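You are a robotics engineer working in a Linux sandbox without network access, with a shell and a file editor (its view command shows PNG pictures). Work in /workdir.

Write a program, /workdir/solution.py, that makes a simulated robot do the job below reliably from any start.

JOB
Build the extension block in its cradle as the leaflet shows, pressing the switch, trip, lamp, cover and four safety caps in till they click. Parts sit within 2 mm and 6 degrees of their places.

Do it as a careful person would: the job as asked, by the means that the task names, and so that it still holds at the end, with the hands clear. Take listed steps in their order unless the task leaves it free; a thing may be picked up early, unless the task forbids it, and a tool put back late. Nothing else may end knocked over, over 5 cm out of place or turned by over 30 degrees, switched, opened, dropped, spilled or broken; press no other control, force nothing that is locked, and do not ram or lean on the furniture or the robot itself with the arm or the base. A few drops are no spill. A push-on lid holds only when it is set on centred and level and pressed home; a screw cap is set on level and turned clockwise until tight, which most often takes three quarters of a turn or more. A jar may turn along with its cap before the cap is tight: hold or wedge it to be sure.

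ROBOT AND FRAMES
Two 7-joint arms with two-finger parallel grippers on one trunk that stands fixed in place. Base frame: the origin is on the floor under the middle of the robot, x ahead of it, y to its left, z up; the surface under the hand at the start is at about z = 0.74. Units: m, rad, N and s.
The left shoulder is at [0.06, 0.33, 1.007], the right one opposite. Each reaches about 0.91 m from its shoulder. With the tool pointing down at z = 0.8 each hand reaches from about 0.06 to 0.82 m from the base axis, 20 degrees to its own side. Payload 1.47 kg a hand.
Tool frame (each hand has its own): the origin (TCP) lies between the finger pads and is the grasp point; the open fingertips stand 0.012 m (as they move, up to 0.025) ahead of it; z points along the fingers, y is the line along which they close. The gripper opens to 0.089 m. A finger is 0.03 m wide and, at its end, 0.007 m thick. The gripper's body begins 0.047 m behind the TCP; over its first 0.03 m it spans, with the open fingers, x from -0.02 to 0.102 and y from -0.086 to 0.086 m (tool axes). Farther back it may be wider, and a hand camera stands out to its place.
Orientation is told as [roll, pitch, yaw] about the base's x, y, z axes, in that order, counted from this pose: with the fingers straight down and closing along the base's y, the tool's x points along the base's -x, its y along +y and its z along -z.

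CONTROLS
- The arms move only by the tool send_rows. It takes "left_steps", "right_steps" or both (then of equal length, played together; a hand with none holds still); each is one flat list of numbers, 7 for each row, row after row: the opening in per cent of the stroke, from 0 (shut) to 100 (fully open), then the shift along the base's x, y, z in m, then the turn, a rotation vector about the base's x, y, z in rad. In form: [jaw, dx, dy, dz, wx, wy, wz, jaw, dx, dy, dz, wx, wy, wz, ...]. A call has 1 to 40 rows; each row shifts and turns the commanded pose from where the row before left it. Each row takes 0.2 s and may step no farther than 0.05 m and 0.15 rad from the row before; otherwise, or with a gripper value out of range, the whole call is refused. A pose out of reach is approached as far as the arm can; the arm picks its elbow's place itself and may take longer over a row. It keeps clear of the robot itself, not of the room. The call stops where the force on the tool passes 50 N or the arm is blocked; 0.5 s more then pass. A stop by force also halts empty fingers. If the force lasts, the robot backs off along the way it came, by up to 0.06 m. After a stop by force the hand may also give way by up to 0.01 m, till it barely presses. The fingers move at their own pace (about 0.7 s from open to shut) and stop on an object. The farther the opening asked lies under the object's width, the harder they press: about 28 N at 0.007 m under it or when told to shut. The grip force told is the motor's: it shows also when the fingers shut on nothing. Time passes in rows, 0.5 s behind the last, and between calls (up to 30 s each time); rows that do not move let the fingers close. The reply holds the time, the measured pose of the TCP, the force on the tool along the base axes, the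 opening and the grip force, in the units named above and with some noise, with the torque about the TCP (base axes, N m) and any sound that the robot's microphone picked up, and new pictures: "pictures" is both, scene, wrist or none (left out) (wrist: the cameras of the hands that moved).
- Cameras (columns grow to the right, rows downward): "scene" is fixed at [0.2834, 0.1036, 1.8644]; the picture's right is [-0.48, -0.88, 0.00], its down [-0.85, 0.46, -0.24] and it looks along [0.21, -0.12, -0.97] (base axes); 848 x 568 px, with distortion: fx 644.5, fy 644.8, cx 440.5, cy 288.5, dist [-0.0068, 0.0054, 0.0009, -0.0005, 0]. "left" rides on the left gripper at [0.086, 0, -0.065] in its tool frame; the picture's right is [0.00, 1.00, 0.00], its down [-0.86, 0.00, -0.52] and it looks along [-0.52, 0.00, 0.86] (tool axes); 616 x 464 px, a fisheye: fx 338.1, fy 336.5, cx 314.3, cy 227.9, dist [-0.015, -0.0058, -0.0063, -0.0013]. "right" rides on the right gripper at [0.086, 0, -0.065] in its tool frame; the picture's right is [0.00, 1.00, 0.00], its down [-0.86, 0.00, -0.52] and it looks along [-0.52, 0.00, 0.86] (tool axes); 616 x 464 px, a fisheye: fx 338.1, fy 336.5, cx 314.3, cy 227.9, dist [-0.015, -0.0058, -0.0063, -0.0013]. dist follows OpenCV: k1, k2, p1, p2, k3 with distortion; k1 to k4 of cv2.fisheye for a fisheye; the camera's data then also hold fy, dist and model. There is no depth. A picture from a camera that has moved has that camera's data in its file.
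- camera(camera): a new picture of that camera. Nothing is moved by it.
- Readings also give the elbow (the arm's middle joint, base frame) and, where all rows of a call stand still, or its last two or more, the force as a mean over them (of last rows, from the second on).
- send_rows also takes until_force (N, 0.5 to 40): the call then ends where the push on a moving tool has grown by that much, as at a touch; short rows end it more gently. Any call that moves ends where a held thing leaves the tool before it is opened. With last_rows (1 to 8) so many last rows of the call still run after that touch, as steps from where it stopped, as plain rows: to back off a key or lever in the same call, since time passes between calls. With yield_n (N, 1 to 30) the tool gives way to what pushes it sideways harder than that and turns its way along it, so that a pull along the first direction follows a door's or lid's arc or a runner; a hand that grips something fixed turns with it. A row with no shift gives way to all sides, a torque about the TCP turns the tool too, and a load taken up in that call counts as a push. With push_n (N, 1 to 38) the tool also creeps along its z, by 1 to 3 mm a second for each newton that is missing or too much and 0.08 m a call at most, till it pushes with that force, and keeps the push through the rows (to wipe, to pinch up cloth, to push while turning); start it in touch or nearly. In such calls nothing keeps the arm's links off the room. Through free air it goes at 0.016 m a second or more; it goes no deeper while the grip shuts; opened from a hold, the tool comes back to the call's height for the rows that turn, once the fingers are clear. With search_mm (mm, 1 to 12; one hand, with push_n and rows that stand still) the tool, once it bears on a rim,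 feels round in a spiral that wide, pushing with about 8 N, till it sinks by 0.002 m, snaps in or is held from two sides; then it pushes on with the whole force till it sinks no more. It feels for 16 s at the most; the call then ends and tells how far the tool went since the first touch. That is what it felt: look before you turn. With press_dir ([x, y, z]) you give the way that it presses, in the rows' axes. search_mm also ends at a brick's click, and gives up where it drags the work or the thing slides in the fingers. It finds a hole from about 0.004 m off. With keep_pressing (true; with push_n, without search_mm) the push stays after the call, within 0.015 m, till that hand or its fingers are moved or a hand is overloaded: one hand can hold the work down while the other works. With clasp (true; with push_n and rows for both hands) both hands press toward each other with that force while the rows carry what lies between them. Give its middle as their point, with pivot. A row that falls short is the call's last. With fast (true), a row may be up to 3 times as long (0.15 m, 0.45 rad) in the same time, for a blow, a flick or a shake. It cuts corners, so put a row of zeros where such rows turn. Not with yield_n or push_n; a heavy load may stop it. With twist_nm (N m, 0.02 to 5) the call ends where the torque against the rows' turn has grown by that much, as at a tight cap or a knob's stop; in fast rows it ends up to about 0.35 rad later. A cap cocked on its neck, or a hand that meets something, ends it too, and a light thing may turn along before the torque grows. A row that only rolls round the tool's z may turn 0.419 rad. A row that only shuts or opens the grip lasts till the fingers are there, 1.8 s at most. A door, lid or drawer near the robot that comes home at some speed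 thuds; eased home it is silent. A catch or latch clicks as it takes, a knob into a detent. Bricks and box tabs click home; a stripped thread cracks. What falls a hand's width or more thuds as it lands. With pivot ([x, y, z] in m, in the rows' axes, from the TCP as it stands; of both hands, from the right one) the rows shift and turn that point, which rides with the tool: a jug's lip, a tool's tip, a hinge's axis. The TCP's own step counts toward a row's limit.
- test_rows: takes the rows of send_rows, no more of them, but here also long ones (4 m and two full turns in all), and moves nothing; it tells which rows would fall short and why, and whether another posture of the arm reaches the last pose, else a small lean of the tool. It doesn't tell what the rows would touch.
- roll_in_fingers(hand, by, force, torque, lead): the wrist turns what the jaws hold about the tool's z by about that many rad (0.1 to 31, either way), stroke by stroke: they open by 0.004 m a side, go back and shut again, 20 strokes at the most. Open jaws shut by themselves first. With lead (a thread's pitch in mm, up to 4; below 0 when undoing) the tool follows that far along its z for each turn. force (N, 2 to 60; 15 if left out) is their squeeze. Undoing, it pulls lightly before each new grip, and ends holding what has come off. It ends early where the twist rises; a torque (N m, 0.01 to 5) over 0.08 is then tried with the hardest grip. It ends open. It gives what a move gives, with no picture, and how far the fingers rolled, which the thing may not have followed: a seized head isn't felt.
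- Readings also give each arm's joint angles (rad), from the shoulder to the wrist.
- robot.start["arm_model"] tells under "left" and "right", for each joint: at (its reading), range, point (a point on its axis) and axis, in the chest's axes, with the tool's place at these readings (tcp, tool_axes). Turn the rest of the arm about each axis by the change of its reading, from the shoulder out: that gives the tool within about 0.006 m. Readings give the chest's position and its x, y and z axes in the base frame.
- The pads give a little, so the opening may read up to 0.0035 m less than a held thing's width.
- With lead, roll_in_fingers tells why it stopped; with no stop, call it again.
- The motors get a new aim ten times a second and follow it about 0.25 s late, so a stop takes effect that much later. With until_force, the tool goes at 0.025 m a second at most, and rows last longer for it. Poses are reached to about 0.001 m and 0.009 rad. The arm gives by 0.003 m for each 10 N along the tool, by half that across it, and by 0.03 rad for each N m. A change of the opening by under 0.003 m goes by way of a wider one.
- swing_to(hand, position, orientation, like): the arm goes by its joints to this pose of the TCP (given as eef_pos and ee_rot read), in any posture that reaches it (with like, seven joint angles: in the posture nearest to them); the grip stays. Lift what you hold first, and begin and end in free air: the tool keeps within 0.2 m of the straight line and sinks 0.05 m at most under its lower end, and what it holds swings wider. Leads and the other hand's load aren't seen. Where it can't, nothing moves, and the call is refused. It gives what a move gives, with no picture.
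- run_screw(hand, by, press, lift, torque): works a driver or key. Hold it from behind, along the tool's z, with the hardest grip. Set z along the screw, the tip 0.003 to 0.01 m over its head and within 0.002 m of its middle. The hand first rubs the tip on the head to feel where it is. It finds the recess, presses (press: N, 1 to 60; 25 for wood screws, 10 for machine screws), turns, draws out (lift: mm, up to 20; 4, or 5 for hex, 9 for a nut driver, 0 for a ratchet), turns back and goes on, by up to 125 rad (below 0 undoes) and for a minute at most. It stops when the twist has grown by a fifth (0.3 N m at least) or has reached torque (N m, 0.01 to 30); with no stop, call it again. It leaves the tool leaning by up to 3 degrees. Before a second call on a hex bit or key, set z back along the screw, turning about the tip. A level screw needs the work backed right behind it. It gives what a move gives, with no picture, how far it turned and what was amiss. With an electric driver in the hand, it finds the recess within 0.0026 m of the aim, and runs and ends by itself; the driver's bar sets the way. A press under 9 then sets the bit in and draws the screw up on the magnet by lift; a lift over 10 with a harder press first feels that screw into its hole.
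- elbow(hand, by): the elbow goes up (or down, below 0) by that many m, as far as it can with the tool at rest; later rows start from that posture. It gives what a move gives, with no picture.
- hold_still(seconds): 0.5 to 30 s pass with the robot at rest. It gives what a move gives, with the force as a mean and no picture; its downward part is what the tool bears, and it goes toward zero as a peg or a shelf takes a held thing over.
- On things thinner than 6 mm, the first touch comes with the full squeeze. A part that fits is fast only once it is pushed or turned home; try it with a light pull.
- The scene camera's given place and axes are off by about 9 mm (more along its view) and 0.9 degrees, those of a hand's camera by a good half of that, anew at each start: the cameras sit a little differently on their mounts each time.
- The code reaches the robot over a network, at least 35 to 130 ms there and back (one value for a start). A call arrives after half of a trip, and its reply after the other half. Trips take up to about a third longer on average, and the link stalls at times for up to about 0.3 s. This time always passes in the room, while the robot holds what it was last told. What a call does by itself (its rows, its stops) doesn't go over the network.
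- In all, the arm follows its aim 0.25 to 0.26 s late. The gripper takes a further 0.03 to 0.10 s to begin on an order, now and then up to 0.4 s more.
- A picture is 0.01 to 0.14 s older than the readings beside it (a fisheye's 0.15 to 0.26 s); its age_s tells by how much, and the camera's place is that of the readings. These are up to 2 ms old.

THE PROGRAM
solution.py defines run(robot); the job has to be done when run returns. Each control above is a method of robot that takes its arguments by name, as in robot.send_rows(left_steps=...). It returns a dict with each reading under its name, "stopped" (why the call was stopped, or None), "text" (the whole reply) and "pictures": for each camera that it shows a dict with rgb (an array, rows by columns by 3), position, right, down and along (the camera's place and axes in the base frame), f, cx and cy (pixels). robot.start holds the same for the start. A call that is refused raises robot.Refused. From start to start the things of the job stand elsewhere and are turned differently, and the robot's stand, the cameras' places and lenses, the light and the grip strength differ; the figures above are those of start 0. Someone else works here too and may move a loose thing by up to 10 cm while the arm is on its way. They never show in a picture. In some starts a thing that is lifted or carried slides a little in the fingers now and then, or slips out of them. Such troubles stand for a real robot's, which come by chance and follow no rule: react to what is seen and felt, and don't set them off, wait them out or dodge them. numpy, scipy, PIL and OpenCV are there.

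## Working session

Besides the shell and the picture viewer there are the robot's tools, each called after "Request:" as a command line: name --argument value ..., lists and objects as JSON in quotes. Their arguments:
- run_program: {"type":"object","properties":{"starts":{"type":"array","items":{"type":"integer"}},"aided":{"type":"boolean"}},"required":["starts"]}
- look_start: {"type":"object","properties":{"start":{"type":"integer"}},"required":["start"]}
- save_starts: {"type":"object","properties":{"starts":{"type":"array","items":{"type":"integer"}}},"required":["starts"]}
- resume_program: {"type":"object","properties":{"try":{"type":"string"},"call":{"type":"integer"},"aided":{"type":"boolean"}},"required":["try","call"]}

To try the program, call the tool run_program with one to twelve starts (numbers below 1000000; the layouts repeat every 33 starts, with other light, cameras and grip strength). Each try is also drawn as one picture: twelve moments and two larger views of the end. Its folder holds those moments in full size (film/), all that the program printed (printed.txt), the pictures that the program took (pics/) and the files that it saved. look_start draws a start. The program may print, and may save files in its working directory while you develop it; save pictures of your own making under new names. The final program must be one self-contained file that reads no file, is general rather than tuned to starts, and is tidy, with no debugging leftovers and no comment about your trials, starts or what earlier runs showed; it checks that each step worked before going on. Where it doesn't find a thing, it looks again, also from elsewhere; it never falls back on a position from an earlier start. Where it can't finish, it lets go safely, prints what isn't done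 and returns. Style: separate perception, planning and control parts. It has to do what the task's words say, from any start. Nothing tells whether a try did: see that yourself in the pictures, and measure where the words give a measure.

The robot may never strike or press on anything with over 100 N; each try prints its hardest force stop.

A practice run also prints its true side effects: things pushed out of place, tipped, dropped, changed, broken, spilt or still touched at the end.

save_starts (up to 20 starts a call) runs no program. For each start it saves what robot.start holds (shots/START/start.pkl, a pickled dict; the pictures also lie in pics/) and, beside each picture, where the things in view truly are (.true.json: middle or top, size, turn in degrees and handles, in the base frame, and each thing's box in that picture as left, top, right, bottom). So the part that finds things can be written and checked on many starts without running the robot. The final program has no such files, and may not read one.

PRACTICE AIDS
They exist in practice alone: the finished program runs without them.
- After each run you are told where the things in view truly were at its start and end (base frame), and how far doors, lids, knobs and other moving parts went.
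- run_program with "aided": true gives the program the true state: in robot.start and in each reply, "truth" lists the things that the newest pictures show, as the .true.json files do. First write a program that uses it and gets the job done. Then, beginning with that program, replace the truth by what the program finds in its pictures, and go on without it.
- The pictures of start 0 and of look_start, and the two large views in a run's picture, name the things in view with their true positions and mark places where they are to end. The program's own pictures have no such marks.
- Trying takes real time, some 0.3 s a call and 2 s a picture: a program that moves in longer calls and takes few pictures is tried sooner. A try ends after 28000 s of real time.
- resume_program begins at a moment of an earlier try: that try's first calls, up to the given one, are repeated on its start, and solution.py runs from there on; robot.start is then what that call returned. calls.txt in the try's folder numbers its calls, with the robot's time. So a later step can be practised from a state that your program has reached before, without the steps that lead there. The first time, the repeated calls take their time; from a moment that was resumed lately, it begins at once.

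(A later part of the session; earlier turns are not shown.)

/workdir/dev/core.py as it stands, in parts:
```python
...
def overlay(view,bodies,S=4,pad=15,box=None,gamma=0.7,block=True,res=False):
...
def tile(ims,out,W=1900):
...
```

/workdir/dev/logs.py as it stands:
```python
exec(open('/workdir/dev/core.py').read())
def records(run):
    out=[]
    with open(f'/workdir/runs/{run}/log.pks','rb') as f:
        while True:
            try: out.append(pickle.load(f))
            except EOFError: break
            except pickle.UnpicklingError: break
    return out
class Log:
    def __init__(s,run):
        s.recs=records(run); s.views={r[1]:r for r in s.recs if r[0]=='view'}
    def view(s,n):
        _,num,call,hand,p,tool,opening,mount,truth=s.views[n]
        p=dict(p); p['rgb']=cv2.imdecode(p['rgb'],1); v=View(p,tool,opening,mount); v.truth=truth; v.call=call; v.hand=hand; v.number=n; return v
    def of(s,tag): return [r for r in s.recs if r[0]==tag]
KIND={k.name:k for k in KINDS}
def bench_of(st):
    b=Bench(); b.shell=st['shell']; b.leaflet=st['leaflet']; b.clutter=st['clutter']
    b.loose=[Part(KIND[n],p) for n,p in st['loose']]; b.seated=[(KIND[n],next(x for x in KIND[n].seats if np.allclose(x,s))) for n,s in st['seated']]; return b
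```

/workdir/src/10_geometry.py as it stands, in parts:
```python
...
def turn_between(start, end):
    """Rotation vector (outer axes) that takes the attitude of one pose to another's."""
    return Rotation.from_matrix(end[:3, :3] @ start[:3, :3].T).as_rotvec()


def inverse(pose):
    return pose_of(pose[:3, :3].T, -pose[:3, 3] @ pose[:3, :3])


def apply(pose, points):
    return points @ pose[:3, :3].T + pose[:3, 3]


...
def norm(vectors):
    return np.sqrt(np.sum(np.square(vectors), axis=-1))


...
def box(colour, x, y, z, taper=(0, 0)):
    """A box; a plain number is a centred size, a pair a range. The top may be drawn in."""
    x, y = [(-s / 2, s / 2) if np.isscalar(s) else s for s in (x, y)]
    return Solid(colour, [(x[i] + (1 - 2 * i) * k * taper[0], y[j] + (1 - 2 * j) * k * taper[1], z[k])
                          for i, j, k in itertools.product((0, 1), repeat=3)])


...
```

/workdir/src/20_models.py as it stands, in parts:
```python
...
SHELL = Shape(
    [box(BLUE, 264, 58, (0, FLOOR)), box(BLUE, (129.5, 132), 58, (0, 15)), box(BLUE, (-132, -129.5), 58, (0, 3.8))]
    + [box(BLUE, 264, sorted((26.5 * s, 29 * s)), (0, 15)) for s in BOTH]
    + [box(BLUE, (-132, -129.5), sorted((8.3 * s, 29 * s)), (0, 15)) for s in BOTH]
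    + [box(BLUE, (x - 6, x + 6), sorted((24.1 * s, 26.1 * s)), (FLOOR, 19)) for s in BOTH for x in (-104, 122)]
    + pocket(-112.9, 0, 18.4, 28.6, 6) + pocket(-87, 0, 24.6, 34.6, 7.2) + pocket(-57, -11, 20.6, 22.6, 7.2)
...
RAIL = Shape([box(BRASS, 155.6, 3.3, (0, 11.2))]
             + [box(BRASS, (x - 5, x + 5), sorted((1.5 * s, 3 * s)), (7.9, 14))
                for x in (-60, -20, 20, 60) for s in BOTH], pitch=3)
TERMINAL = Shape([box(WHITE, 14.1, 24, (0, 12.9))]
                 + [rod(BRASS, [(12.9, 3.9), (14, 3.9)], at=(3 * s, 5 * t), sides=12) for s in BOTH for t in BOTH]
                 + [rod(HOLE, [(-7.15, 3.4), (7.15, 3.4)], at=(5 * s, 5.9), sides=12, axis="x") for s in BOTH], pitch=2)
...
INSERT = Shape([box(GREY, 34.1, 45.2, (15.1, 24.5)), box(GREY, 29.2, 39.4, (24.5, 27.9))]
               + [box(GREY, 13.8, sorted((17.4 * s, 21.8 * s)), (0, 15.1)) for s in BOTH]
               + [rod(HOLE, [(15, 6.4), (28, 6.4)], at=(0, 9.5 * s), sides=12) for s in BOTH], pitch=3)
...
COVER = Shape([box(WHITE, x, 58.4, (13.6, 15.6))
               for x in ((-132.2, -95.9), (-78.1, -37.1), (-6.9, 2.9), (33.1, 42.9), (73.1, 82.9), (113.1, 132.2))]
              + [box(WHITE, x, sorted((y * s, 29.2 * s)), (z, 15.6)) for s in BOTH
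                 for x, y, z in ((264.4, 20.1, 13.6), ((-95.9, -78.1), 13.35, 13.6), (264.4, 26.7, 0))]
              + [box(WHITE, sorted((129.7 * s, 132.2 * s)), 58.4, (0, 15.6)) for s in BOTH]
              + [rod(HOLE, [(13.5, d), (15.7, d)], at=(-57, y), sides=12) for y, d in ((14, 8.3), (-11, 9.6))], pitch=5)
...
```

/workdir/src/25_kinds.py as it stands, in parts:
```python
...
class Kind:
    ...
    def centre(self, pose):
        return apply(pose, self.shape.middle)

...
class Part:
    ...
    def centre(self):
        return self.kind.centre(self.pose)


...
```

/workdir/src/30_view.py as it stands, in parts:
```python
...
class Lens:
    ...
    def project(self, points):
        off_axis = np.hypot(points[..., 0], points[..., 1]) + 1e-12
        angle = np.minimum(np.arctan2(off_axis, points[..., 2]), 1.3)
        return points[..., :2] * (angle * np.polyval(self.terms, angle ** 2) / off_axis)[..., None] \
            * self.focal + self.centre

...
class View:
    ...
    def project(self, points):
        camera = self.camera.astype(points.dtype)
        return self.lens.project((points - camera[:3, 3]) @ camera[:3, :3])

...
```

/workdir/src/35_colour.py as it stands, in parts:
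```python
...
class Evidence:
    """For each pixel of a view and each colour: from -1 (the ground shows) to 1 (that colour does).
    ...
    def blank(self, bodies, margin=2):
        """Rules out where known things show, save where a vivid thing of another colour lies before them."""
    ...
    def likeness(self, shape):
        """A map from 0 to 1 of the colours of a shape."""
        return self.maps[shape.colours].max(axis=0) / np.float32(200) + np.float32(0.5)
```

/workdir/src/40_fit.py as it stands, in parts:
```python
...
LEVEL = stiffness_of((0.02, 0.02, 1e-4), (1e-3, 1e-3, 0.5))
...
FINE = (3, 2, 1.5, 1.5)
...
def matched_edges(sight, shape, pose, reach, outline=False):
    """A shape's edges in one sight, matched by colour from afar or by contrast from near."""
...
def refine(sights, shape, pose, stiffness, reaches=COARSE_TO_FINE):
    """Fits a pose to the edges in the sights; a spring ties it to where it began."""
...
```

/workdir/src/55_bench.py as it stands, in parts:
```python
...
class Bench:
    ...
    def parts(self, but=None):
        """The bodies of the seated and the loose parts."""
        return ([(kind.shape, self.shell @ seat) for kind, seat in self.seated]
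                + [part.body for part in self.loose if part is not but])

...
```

View /workdir/v/a2.png

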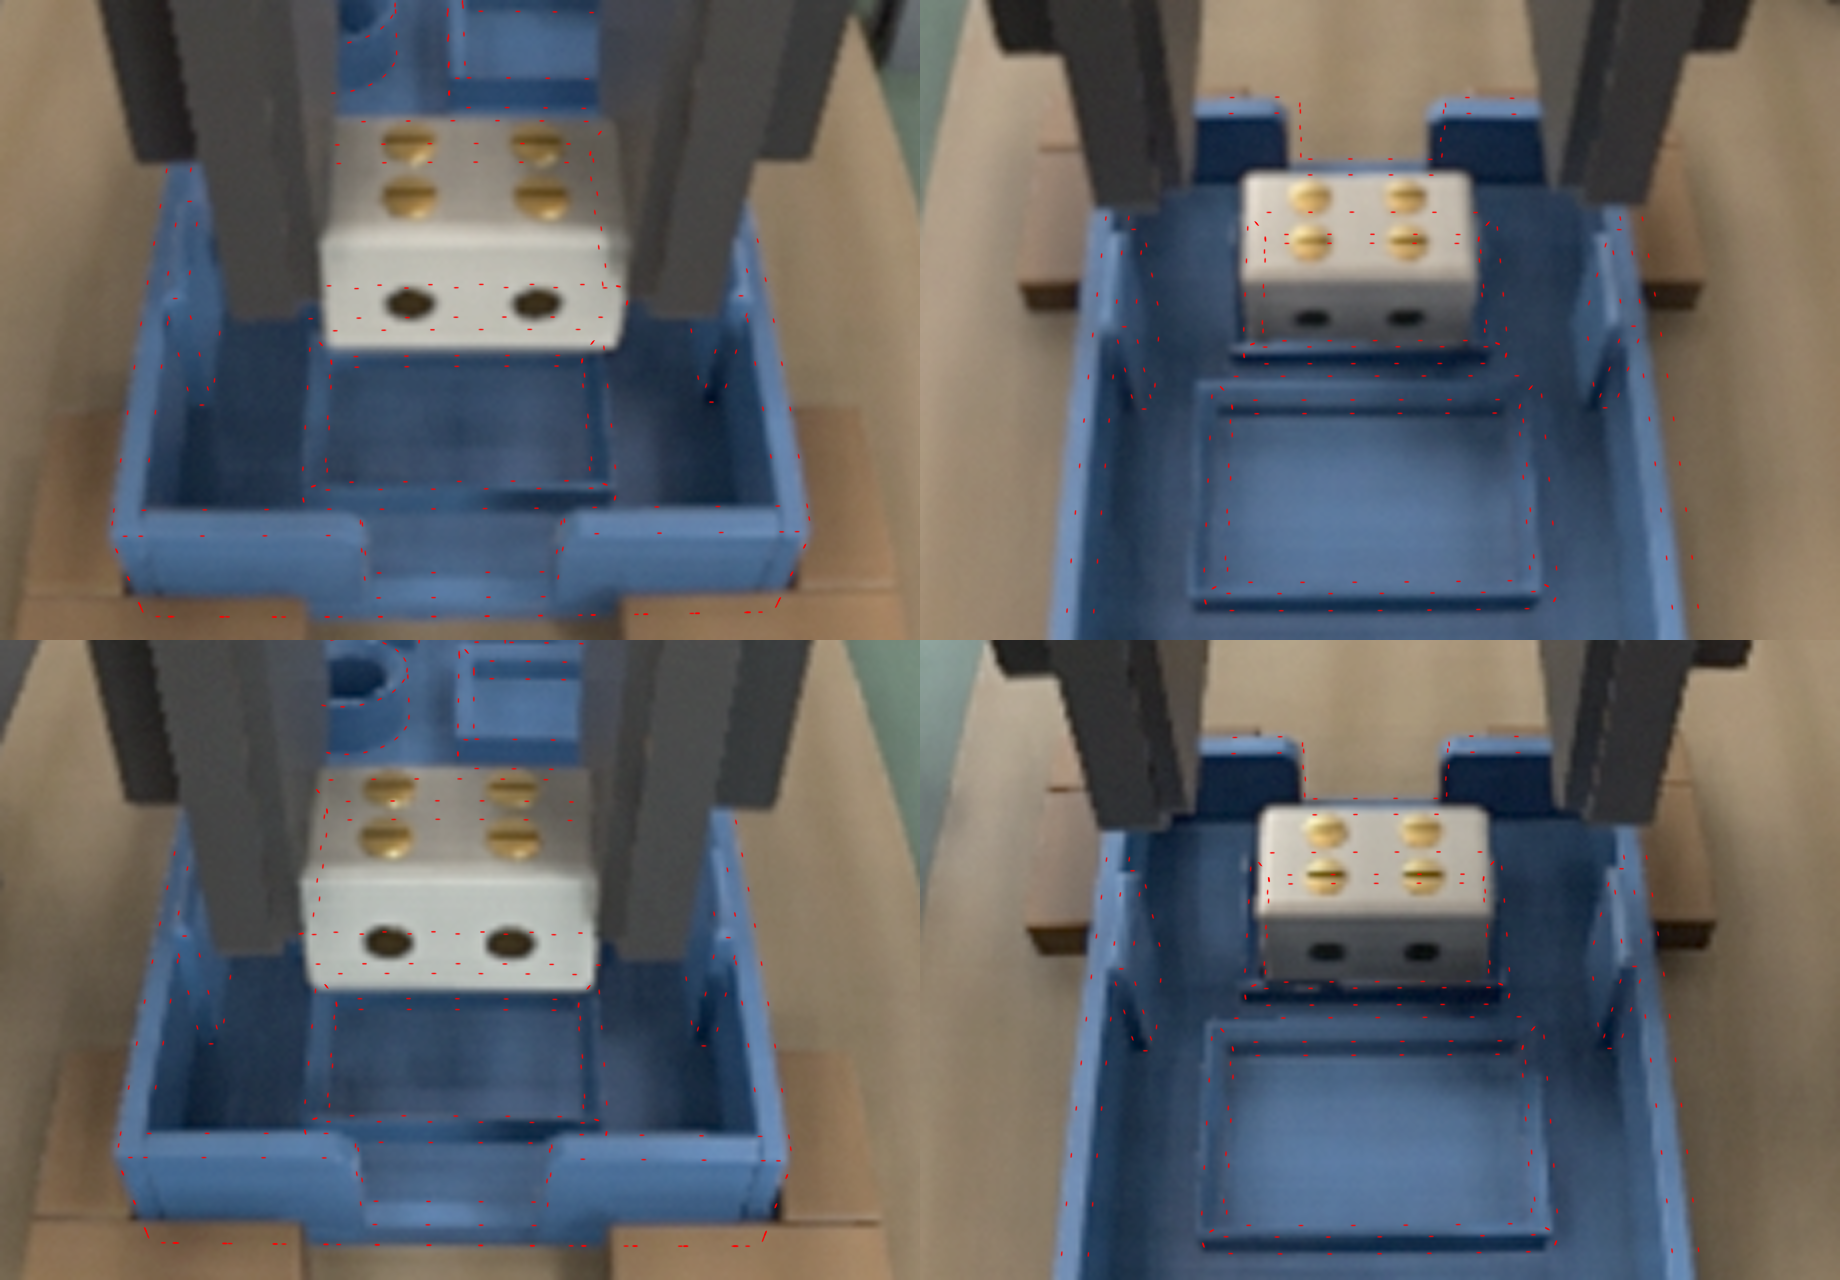

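```bash
cd /workdir; cat src/35_colour.py; cat > dev/a3.py <<'EOF'
exec(open('/workdir/dev/logs.py').read())
for run in sys.argv[1:]:
    L=Log(run); cur=None
    for r in L.recs:
        if r[0] not in('held','seat'): continue
        st=r[-1]; b=bench_of(st); k=KIND[r[2]]; v=L.view(r[1][0])
        if cur is None: cur=b.shell
        sh0=b.shell; b.shell=cur
        part=(k.shape, r[5] if r[0]=='held' else cur@inverse(sh0)@r[3])
        t=time.time(); e=Evidence(v,cur)
        covered=any(kk.name=='cover' for kk,_ in b.seated) or (r[0]=='seat' and k.name=='cover')
        off=KIND['cover'].seats[0] if covered else np.eye(4); shape=COVER if covered else SHELL
        e.blank([x for x in b.parts()+[part] if not (covered and x[0] in (COVER,INSERT,RAIL,TERMINAL))])
        res=[]
        for reaches in (FINE,(20,12,8,4,2.5,2,1.5)):
            p=refine([e],shape,cur@off,LEVEL,reaches)
            m=matched_edges(e,shape,p,2); w=m.weights*np.exp(-(m.misses/1.0)**2)
            res.append((w.sum(),w.mean(),p@inverse(off)))
        best=max(res,key=lambda x:x[0]); 
        at=apply(inverse(sh0),k.centre(part[1]))*(1,1,0)
        print(r[0],r[1],k.name[:8],'n %4.0f/%4.0f share %.2f'%(res[0][0],res[1][0],best[1]),'moved at part',(apply(best[2],at)-apply(sh0,at))[:2].round(4)*1000,'yaw %.1f'%(turn_between(sh0,best[2])[2]*1000),'fine-coarse %.1f'%(1000*norm(apply(res[0][2],at)-apply(res[1][2],at))),'%.1fs'%(time.time()-t))
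        cur=best[2]
EOF
python dev/a3.py 014_start19 014_start6
```

```text
# ======================================================================================
# Perception: what each pixel's colour speaks for
# ======================================================================================

# Each colour lit, shaded and with a sheen: means and spreads of 100 log of red/green, blue/green and brightness.
PALETTE = {
    MAT: [(-19, -11, 461, 3, 3, 20), (-17, -11, 425, 4, 4, 25)],
    WOOD: [(13, -23, 468, 3, 4, 19), (15, -25, 420, 8, 6, 26)],
    PAD: [(0, -1, 420, 3, 3, 16)],
    BLUE: [(-31, 32, 442, 6, 4, 31), (-34, 33, 411, 10, 7, 29)],
    BLACK: [(4, -5, 405, 5, 6, 18), (3, -7, 376, 6, 5, 23)],
    SLATE: [(-2, 1, 472, 3, 2, 15), (0, -2, 406, 5, 5, 37)],
    GREY: [(-2, 1, 499, 2, 2, 20), (0, -2, 454, 5, 4, 29)],
    WHITE: [(1, -4, 535, 2, 3, 17), (3, -7, 478, 5, 5, 29)],
    ORANGE: [(53, -62, 471, 5, 11, 20), (56, -73, 445, 6, 10, 22), (36, -24, 495, 7, 12, 22)],
    BRASS: [(19, -49, 490, 5, 9, 18), (21, -53, 433, 7, 15, 27)],
    YELLOW: [(22, -97, 470, 5, 28, 23), (24, -91, 434, 6, 29, 30)],
    RED: [(86, -10, 457, 15, 4, 18), (81, -12, 415, 18, 4, 23), (48, -3, 470, 12, 4, 28)],
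    GREEN: [(-74, -47, 470, 11, 5, 18), (-56, -45, 407, 23, 7, 30)],
    HOLE: [(-2, 1, 428, 4, 3, 37), (5, -8, 361, 7, 8, 36)],
}


def balanced_colours(view):
    """Planes of each pixel's hues and brightness, less the cast that the mat and the board show."""
    colours = view.smooth @ (np.array([[3, 0, 1], [-3, -3, 1], [0, 3, 1]], np.float32) * 100 / 3)
    means, spreads = np.split(np.array([PALETTE[MAT][0], PALETTE[WOOD][0]], np.float32), 2, axis=1)
    misses, cast = colours[::6, ::6].reshape(-1, 1, 3) - means, np.zeros(3, np.float32)
    for width in (3, 2, 1.5):
        weights = np.exp(-0.5 * norm((misses - cast) / spreads / width) ** 2)[..., None] / spreads ** 2 + 1e-12
        cast = np.sum(weights * misses, axis=(0, 1)) / weights.sum(axis=(0, 1))
    return cv2.split(colours - cast)


def colour_density(planes, colour):
    """How common each pixel's look is for a colour; 1 is as common as for a thing of any colour."""
    density = 0
    for look in PALETTE[colour]:
        squared = sum(np.square(plane - mean) / (5 * spread ** 2) for plane, mean, spread in zip(planes, look, look[3:]))
        density += 33000 / math.prod(look[3:]) / np.square(np.square(1 + squared))
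    return density


class Evidence:
    """For each pixel of a view and each colour: from -1 (the ground shows) to 1 (that colour does).

    It is 0 where the view is blocked by the hand or by a thing that is known already."""

    def __init__(self, view, shell=None):
        self.view, self.blockers = view, []
        coarse = np.mgrid[:view.lens.size[0]:2, :view.lens.size[1]:2].T + 0.5
        self.rays = view.rays(coarse).astype(np.float32)
        colours = balanced_colours(view)
        ground = colour_density(colours, MAT) + colour_density(colours, WOOD)
        if shell is not None:
            level = apply(inverse(shell), view.on_level(self.rays, shell[2, 3]))
            ground += colour_density(colours, PAD) * self._grown(BOARD_PAD.covers(level), 3)
            ground += colour_density(colours, BLUE) * self._grown(self._outline(SHELL_BULK, shell), 5)
        self.maps = np.zeros((NOT_GROUND + 1, *ground.shape), np.int8)
        self.maps[MAT] = 100 * (ground - 1) / (ground + 1)
        self.maps[NOT_GROUND] = -self.maps[MAT]
        for colour in range(BLUE, NOT_GROUND):
            density = colour_density(colours, colour)
            self.maps[colour] = 100 * (density - ground - 0.5) / (density + ground + 1)
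        self.open = self._grown(view.lens.covers(coarse), 0)
        self.maps *= self.open
        self.blank(jaws(view.tool, view.opening), 3)

    def _outline(self, shape, pose):
        return self.view.hidden(self.view.eye + self.rays.reshape(-1, 3), [(shape, pose)]).reshape(self.rays.shape[:2])

    def _grown(self, coarse, margin):
        fine = cv2.resize(coarse.astype(np.uint8), self.view.lens.size.tolist(), interpolation=cv2.INTER_NEAREST)
        return cv2.dilate(fine, np.ones((2 * margin + 1, 2 * margin + 1), np.uint8)) > 0

    def blank(self, bodies, margin=2):
        """Rules out where known things show, save where a vivid thing of another colour lies before them."""
        vivid = self.maps[VIVID].max(axis=0).astype(np.int16)
        for shape, pose in bodies:
            foreign = (vivid > 60) & (vivid - self.maps[shape.colours].max(axis=0) > 80)
            foreign = cv2.dilate(cv2.erode(foreign.astype(np.uint8), np.ones((3, 3))), np.ones((9, 9))) > 0
            self.open &= foreign | ~self._grown(self._outline(shape, pose), margin)
        self.maps *= self.open

    def at(self, points, colours):
        """The evidence at the places where points are seen, and whether those are open to view."""
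        column, row = np.moveaxis(np.clip(self.view.project(points) + 0.5, 0, self.view.lens.size - 1).astype(int), -1, 0)
        return self.maps[colours, row, column] / np.float32(100), self.open[row, column]

    def likeness(self, shape):
        """A map from 0 to 1 of the colours of a shape."""
        return self.maps[shape.colours].max(axis=0) / np.float32(200) + np.float32(0.5)


held [22] contact  n  414/ 335 share 0.75 moved at part [0.1 0. ] yaw 0.7 fine-coarse 1.7 1.0s
seat [23] contact  n  479/ 410 share 0.71 moved at part [-0.3  0.5] yaw -0.6 fine-coarse 1.3 0.9s
held [27] contact  n  319/ 318 share 0.67 moved at part [-0.2  0.8] yaw -1.7 fine-coarse 0.0 1.0s
seat [28] contact  n  363/ 330 share 0.72 moved at part [ 0.5 -0.2] yaw -0.8 fine-coarse 0.5 1.0s
held [32] terminal n  332/ 266 share 0.62 moved at part [0.3 0. ] yaw 0.4 fine-coarse 2.3 0.9s
held [33] terminal n  119/ 119 share 0.71 moved at part [-1.1  0.2] yaw 1.9 fine-coarse 0.1 0.8s
held [37] terminal n  322/ 321 share 0.76 moved at part [-0.8  0.2] yaw -0.4 fine-coarse 0.0 0.7s
seat [38] terminal n  330/ 328 share 0.76 moved at part [-0.7  0.1] yaw 0.4 fine-coarse 0.0 0.6s
held [42] cord ent n  447/ 447 share 0.79 moved at part [-0.6 -0.1] yaw -0.5 fine-coarse 0.0 0.7s
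seat [43] cord ent n  474/ 473 share 0.76 moved at part [-0.2  0.7] yaw -0.8 fine-coarse 0.0 0.7s
held [47] switch n  483/ 482 share 0.77 moved at part [-0.4  0.3] yaw -3.1 fine-coarse 0.0 0.9s
seat [48] switch n  498/ 499 share 0.72 moved at part [-1.1  0.6] yaw 0.1 fine-coarse 0.0 0.9s
held [52] trip n  277/ 277 share 0.70 moved at part [-0.8  0.3] yaw -1.1 fine-coarse 0.0 0.9s
seat [53] trip n  312/ 311 share 0.74 moved at part [-0.5  0.5] yaw -1.0 fine-coarse 0.0 0.8s
held [57] lamp n  491/ 491 share 0.81 moved at part [-0.3  0.5] yaw -0.7 fine-coarse 0.0 0.8s
seat [58] lamp n  558/ 557 share 0.80 moved at part [ 0.1 -0.2] yaw 0.5 fine-coarse 0.0 0.8s
held [62] outlet i n  368/ 312 share 0.71 moved at part [-0.  -0.4] yaw 0.5 fine-coarse 1.1 0.8s
seat [63] outlet i n  440/ 379 share 0.70 moved at part [-0.   0.3] yaw 0.2 fine-coarse 1.9 0.8s
held [67] outlet i n  341/ 300 share 0.71 moved at part [0.3 0.1] yaw 1.1 fine-coarse 0.9 0.9s
seat [68] outlet i n  327/ 328 share 0.70 moved at part [0.2 0.1] yaw 0.4 fine-coarse 0.0 0.9s
held [75] outlet i n  334/ 334 share 0.70 moved at part [ 0.1 -0.1] yaw 1.4 fine-coarse 0.0 1.0s
seat [76] outlet i n  307/ 306 share 0.75 moved at part [-0.5  0.2] yaw -0.6 fine-coarse 0.0 0.9s
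held [86] outlet i n  161/ 161 share 0.68 moved at part [-0.3 -0.1] yaw -0.7 fine-coarse 0.0 0.7s
seat [87] outlet i n  167/ 169 share 0.75 moved at part [-0.3  0.2] yaw -1.4 fine-coarse 0.0 0.8s
held [91] cover n   33/  32 share 0.73 moved at part [-0.7  0.5] yaw 3.4 fine-coarse 0.3 1.3s
seat [92] cover n  352/ 342 share 0.73 moved at part [-0.  -1.2] yaw 0.2 fine-coarse 1.0 0.5s
held [96] safety c n  407/ 412 share 0.76 moved at part [0.2 0. ] yaw -0.4 fine-coarse 0.8 0.5s
seat [97] safety c n  438/ 438 share 0.79 moved at part [0.1 0.7] yaw -0.1 fine-coarse 0.0 0.5s
held [101] safety c n  368/ 385 share 0.76 moved at part [-0.  -0.1] yaw 0.5 fine-coarse 0.7 0.5s
seat [102] safety c n  417/ 417 share 0.80 moved at part [ 0.1 -0.4] yaw -0.4 fine-coarse 0.0 0.5s
held [106] safety c n  338/ 337 share 0.78 moved at part [ 0.1 -0. ] yaw 0.4 fine-coarse 0.0 0.5s
seat [107] safety c n  384/ 384 share 0.82 moved at part [ 0.3 -0.2] yaw 1.6 fine-coarse 0.0 0.5s
held [111] safety c n  277/ 277 share 0.80 moved at part [0.3 0. ] yaw 2.4 fine-coarse 0.0 0.4s
seat [112] safety c n  345/ 345 share 0.84 moved at part [0.4 0.3] yaw 0.3 fine-coarse 0.0 0.4s
held [22] contact  n  356/ 355 share 0.68 moved at part [ 0.  -0.2] yaw -0.4 fine-coarse 0.0 0.8s
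seat [23] contact  n  396/ 395 share 0.64 moved at part [ 0.8 -0.1] yaw -1.6 fine-coarse 0.0 0.8s
held [27] contact  n  335/ 334 share 0.74 moved at part [ 0.6 -0. ] yaw -0.8 fine-coarse 0.0 0.9s
seat [28] contact  n  373/ 313 share 0.71 moved at part [-0.  -0.2] yaw -1.2 fine-coarse 2.0 0.8s
held [32] terminal n  323/ 278 share 0.56 moved at part [0.  0.4] yaw -2.3 fine-coarse 2.3 0.8s
held [33] terminal n   24/  24 share 1.00 moved at part [-0.6 -1.3] yaw 9.3 fine-coarse 0.3 0.7s
held [37] terminal n  312/ 313 share 0.72 moved at part [-1.3 -0.4] yaw 1.6 fine-coarse 0.0 0.8s
seat [38] terminal n  316/ 315 share 0.72 moved at part [-1.6 -0.4] yaw 2.2 fine-coarse 0.0 0.7s
held [42] cord ent n  400/ 402 share 0.72 moved at part [-1.4 -0.6] yaw 0.1 fine-coarse 0.0 0.7s
seat [43] cord ent n  453/ 453 share 0.76 moved at part [-1.2 -0.9] yaw 2.9 fine-coarse 0.0 0.7s
held [47] switch n  414/ 413 share 0.74 moved at part [-0.9 -1. ] yaw 1.8 fine-coarse 0.0 0.8s
seat [48] switch n  462/ 463 share 0.72 moved at part [-1.  -0.4] yaw 2.7 fine-coarse 0.0 0.8s
held [52] trip n  252/ 253 share 0.65 moved at part [-1.3 -0.6] yaw 2.0 fine-coarse 0.0 0.8s
seat [53] trip n  271/ 272 share 0.66 moved at part [-1.2 -0.3] yaw 2.0 fine-coarse 0.0 0.7s
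held [57] lamp n  479/ 478 share 0.77 moved at part [-0.8 -0.4] yaw 2.6 fine-coarse 0.0 0.8s
seat [58] lamp n  560/ 559 share 0.74 moved at part [-0.8  0.2] yaw 2.4 fine-coarse 0.0 0.9s
held [62] outlet i n  340/ 309 share 0.63 moved at part [-1.   0.2] yaw 3.4 fine-coarse 1.1 0.9s
seat [63] outlet i n  416/ 414 share 0.66 moved at part [-0.8  0.1] yaw 1.7 fine-coarse 0.1 0.9s
held [67] outlet i n  337/ 278 share 0.66 moved at part [-0.9 -0. ] yaw 4.4 fine-coarse 1.3 1.0s
seat [68] outlet i n  304/ 275 share 0.66 moved at part [-0.9  0.3] yaw 3.8 fine-coarse 1.5 0.9s
held [72] outlet i n  309/ 309 share 0.67 moved at part [-0.8  0.1] yaw 3.4 fine-coarse 0.0 1.0s
seat [73] outlet i n  193/ 293 share 0.71 moved at part [-2.2  0.5] yaw 3.7 fine-coarse 1.1 1.1s
held [77] outlet i n   85/  85 share 0.68 moved at part [-2.4  0.4] yaw 0.3 fine-coarse 0.0 1.1s
seat [78] outlet i n   23/  32 share 0.32 moved at part [-7.6  1.3] yaw -13.1 fine-coarse 5.2 1.0s
held [85] cover n   33/  53 share 0.81 moved at part [-7.5  1.9] yaw -6.5 fine-coarse 1.0 1.3s
held [86] cover n    0/   0 share nan moved at part [-7.1  3.4] yaw -6.5 fine-coarse 0.0 0.7s
held [90] cover n   47/  46 share 0.77 moved at part [-6.6  1.2] yaw -7.4 fine-coarse 1.3 1.1s
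held [91] cover n    0/   0 share nan moved at part [-6.1  2.9] yaw -7.4 fine-coarse 0.0 0.8s
held [95] cover n   35/  35 share 0.76 moved at part [-6.5 -1. ] yaw -6.1 fine-coarse 0.0 1.1s
held [96] cover n    0/   0 share nan moved at part [-6.1  0.4] yaw -6.1 fine-coarse 0.0 0.9s
held [100] cover n   53/  46 share 0.69 moved at part [-6. -7.] yaw -8.4 fine-coarse 7.2 1.2s
held [101] cover n    0/   0 share nan moved at part [-5.5 -5. ] yaw -8.4 fine-coarse 0.0 0.8s
held [105] cover n   38/  37 share 0.54 moved at part [-6.4 -6.1] yaw -7.7 fine-coarse 1.5 1.3s
held [106] cover n   16/  15 share 0.68 moved at part [-8.3 -7.2] yaw 4.7 fine-coarse 4.2 1.0s
held [110] cover n   35/  49 share 0.63 moved at part [-6.1 -3.8] yaw -4.6 fine-coarse 4.0 1.1s
seat [111] cover n  276/ 344 share 0.71 moved at part [-5.9  3.1] yaw -6.5 fine-coarse 6.5 0.5s
held [115] safety c n  374/ 374 share 0.66 moved at part [-5.5  1.9] yaw -5.5 fine-coarse 0.0 0.6s
seat [116] safety c n  446/ 445 share 0.81 moved at part [-5.7  1.1] yaw -5.4 fine-coarse 0.0 0.5s
held [120] safety c n  363/ 362 share 0.69 moved at part [-5.8  1. ] yaw -4.7 fine-coarse 0.0 0.5s
seat [121] safety c n  436/ 437 share 0.82 moved at part [-6.1  0.8] yaw -5.9 fine-coarse 0.0 0.5s
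held [125] safety c n  346/ 345 share 0.83 moved at part [-6.3  1. ] yaw -2.8 fine-coarse 0.0 0.5s
seat [126] safety c n  375/ 376 share 0.83 moved at part [-6.8  1.1] yaw -2.8 fine-coarse 0.0 0.5s
held [130] safety c n  292/ 292 share 0.84 moved at part [-7.3  1.1] yaw -6.6 fine-coarse 0.0 0.5s
held [131] safety c n  142/ 123 share 0.90 moved at part [-6.5  1.7] yaw -6.9 fine-coarse 6.6 0.6s
held [135] safety c n  282/ 282 share 0.79 moved at part [-6.9  1. ] yaw -3.9 fine-coarse 0.0 0.5s
held [136] safety c n   97/  89 share 0.91 moved at part [-6.4  1.5] yaw -12.6 fine-coarse 6.5 0.5s
held [140] safety c n  267/ 266 share 0.85 moved at part [-7.   0.5] yaw -7.7 fine-coarse 0.0 0.5s
seat [141] safety c n  328/ 328 share 0.84 moved at part [-6.4  1.2] yaw -4.0 fine-coarse 0.0 0.6s/workdir/dev/a3.py:18: RuntimeWarning: Mean of empty slice.
  res.append((w.sum(),w.mean(),p@inverse(off)))
numpy/_core/_methods.py:144: RuntimeWarning: invalid value encountered in scalar divide
  ret = ret.dtype.type(ret / rcount)
```

```bash
cd /workdir; cat > dev/a4.py <<'EOF'
exec(open('/workdir/dev/logs.py').read())
L=Log(sys.argv[1]); ims=[]
for r in L.of('held'):
    if r[1][0] in map(int,sys.argv[2:]):
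        k=KIND[r[2]]; v=L.view(r[1][0]); u=v.project(k.centre(r[3])); box=(int(u[0])-75,int(u[1])-70,int(u[0])+75,int(u[1])+70)
        ims.append(overlay(v,[(k.shape,r[3])],S=3,box=box)); ims.append(overlay(v,[(k.shape,r[5])],S=3,box=box))
        e=Evidence(v,r[6]['shell']); m=(e.likeness(k.shape)*255).astype(np.uint8)[box[1]:box[3],box[0]:box[2]]
        ims.append(cv2.cvtColor(cv2.resize(m,None,fx=3,fy=3,interpolation=0)[::-1,::-1].copy(),cv2.COLOR_GRAY2BGR))
tile(ims,'v/a4.png',1400)
EOF
python dev/a4.py 014_start19 52 57 106
```

```text
(no output)
```

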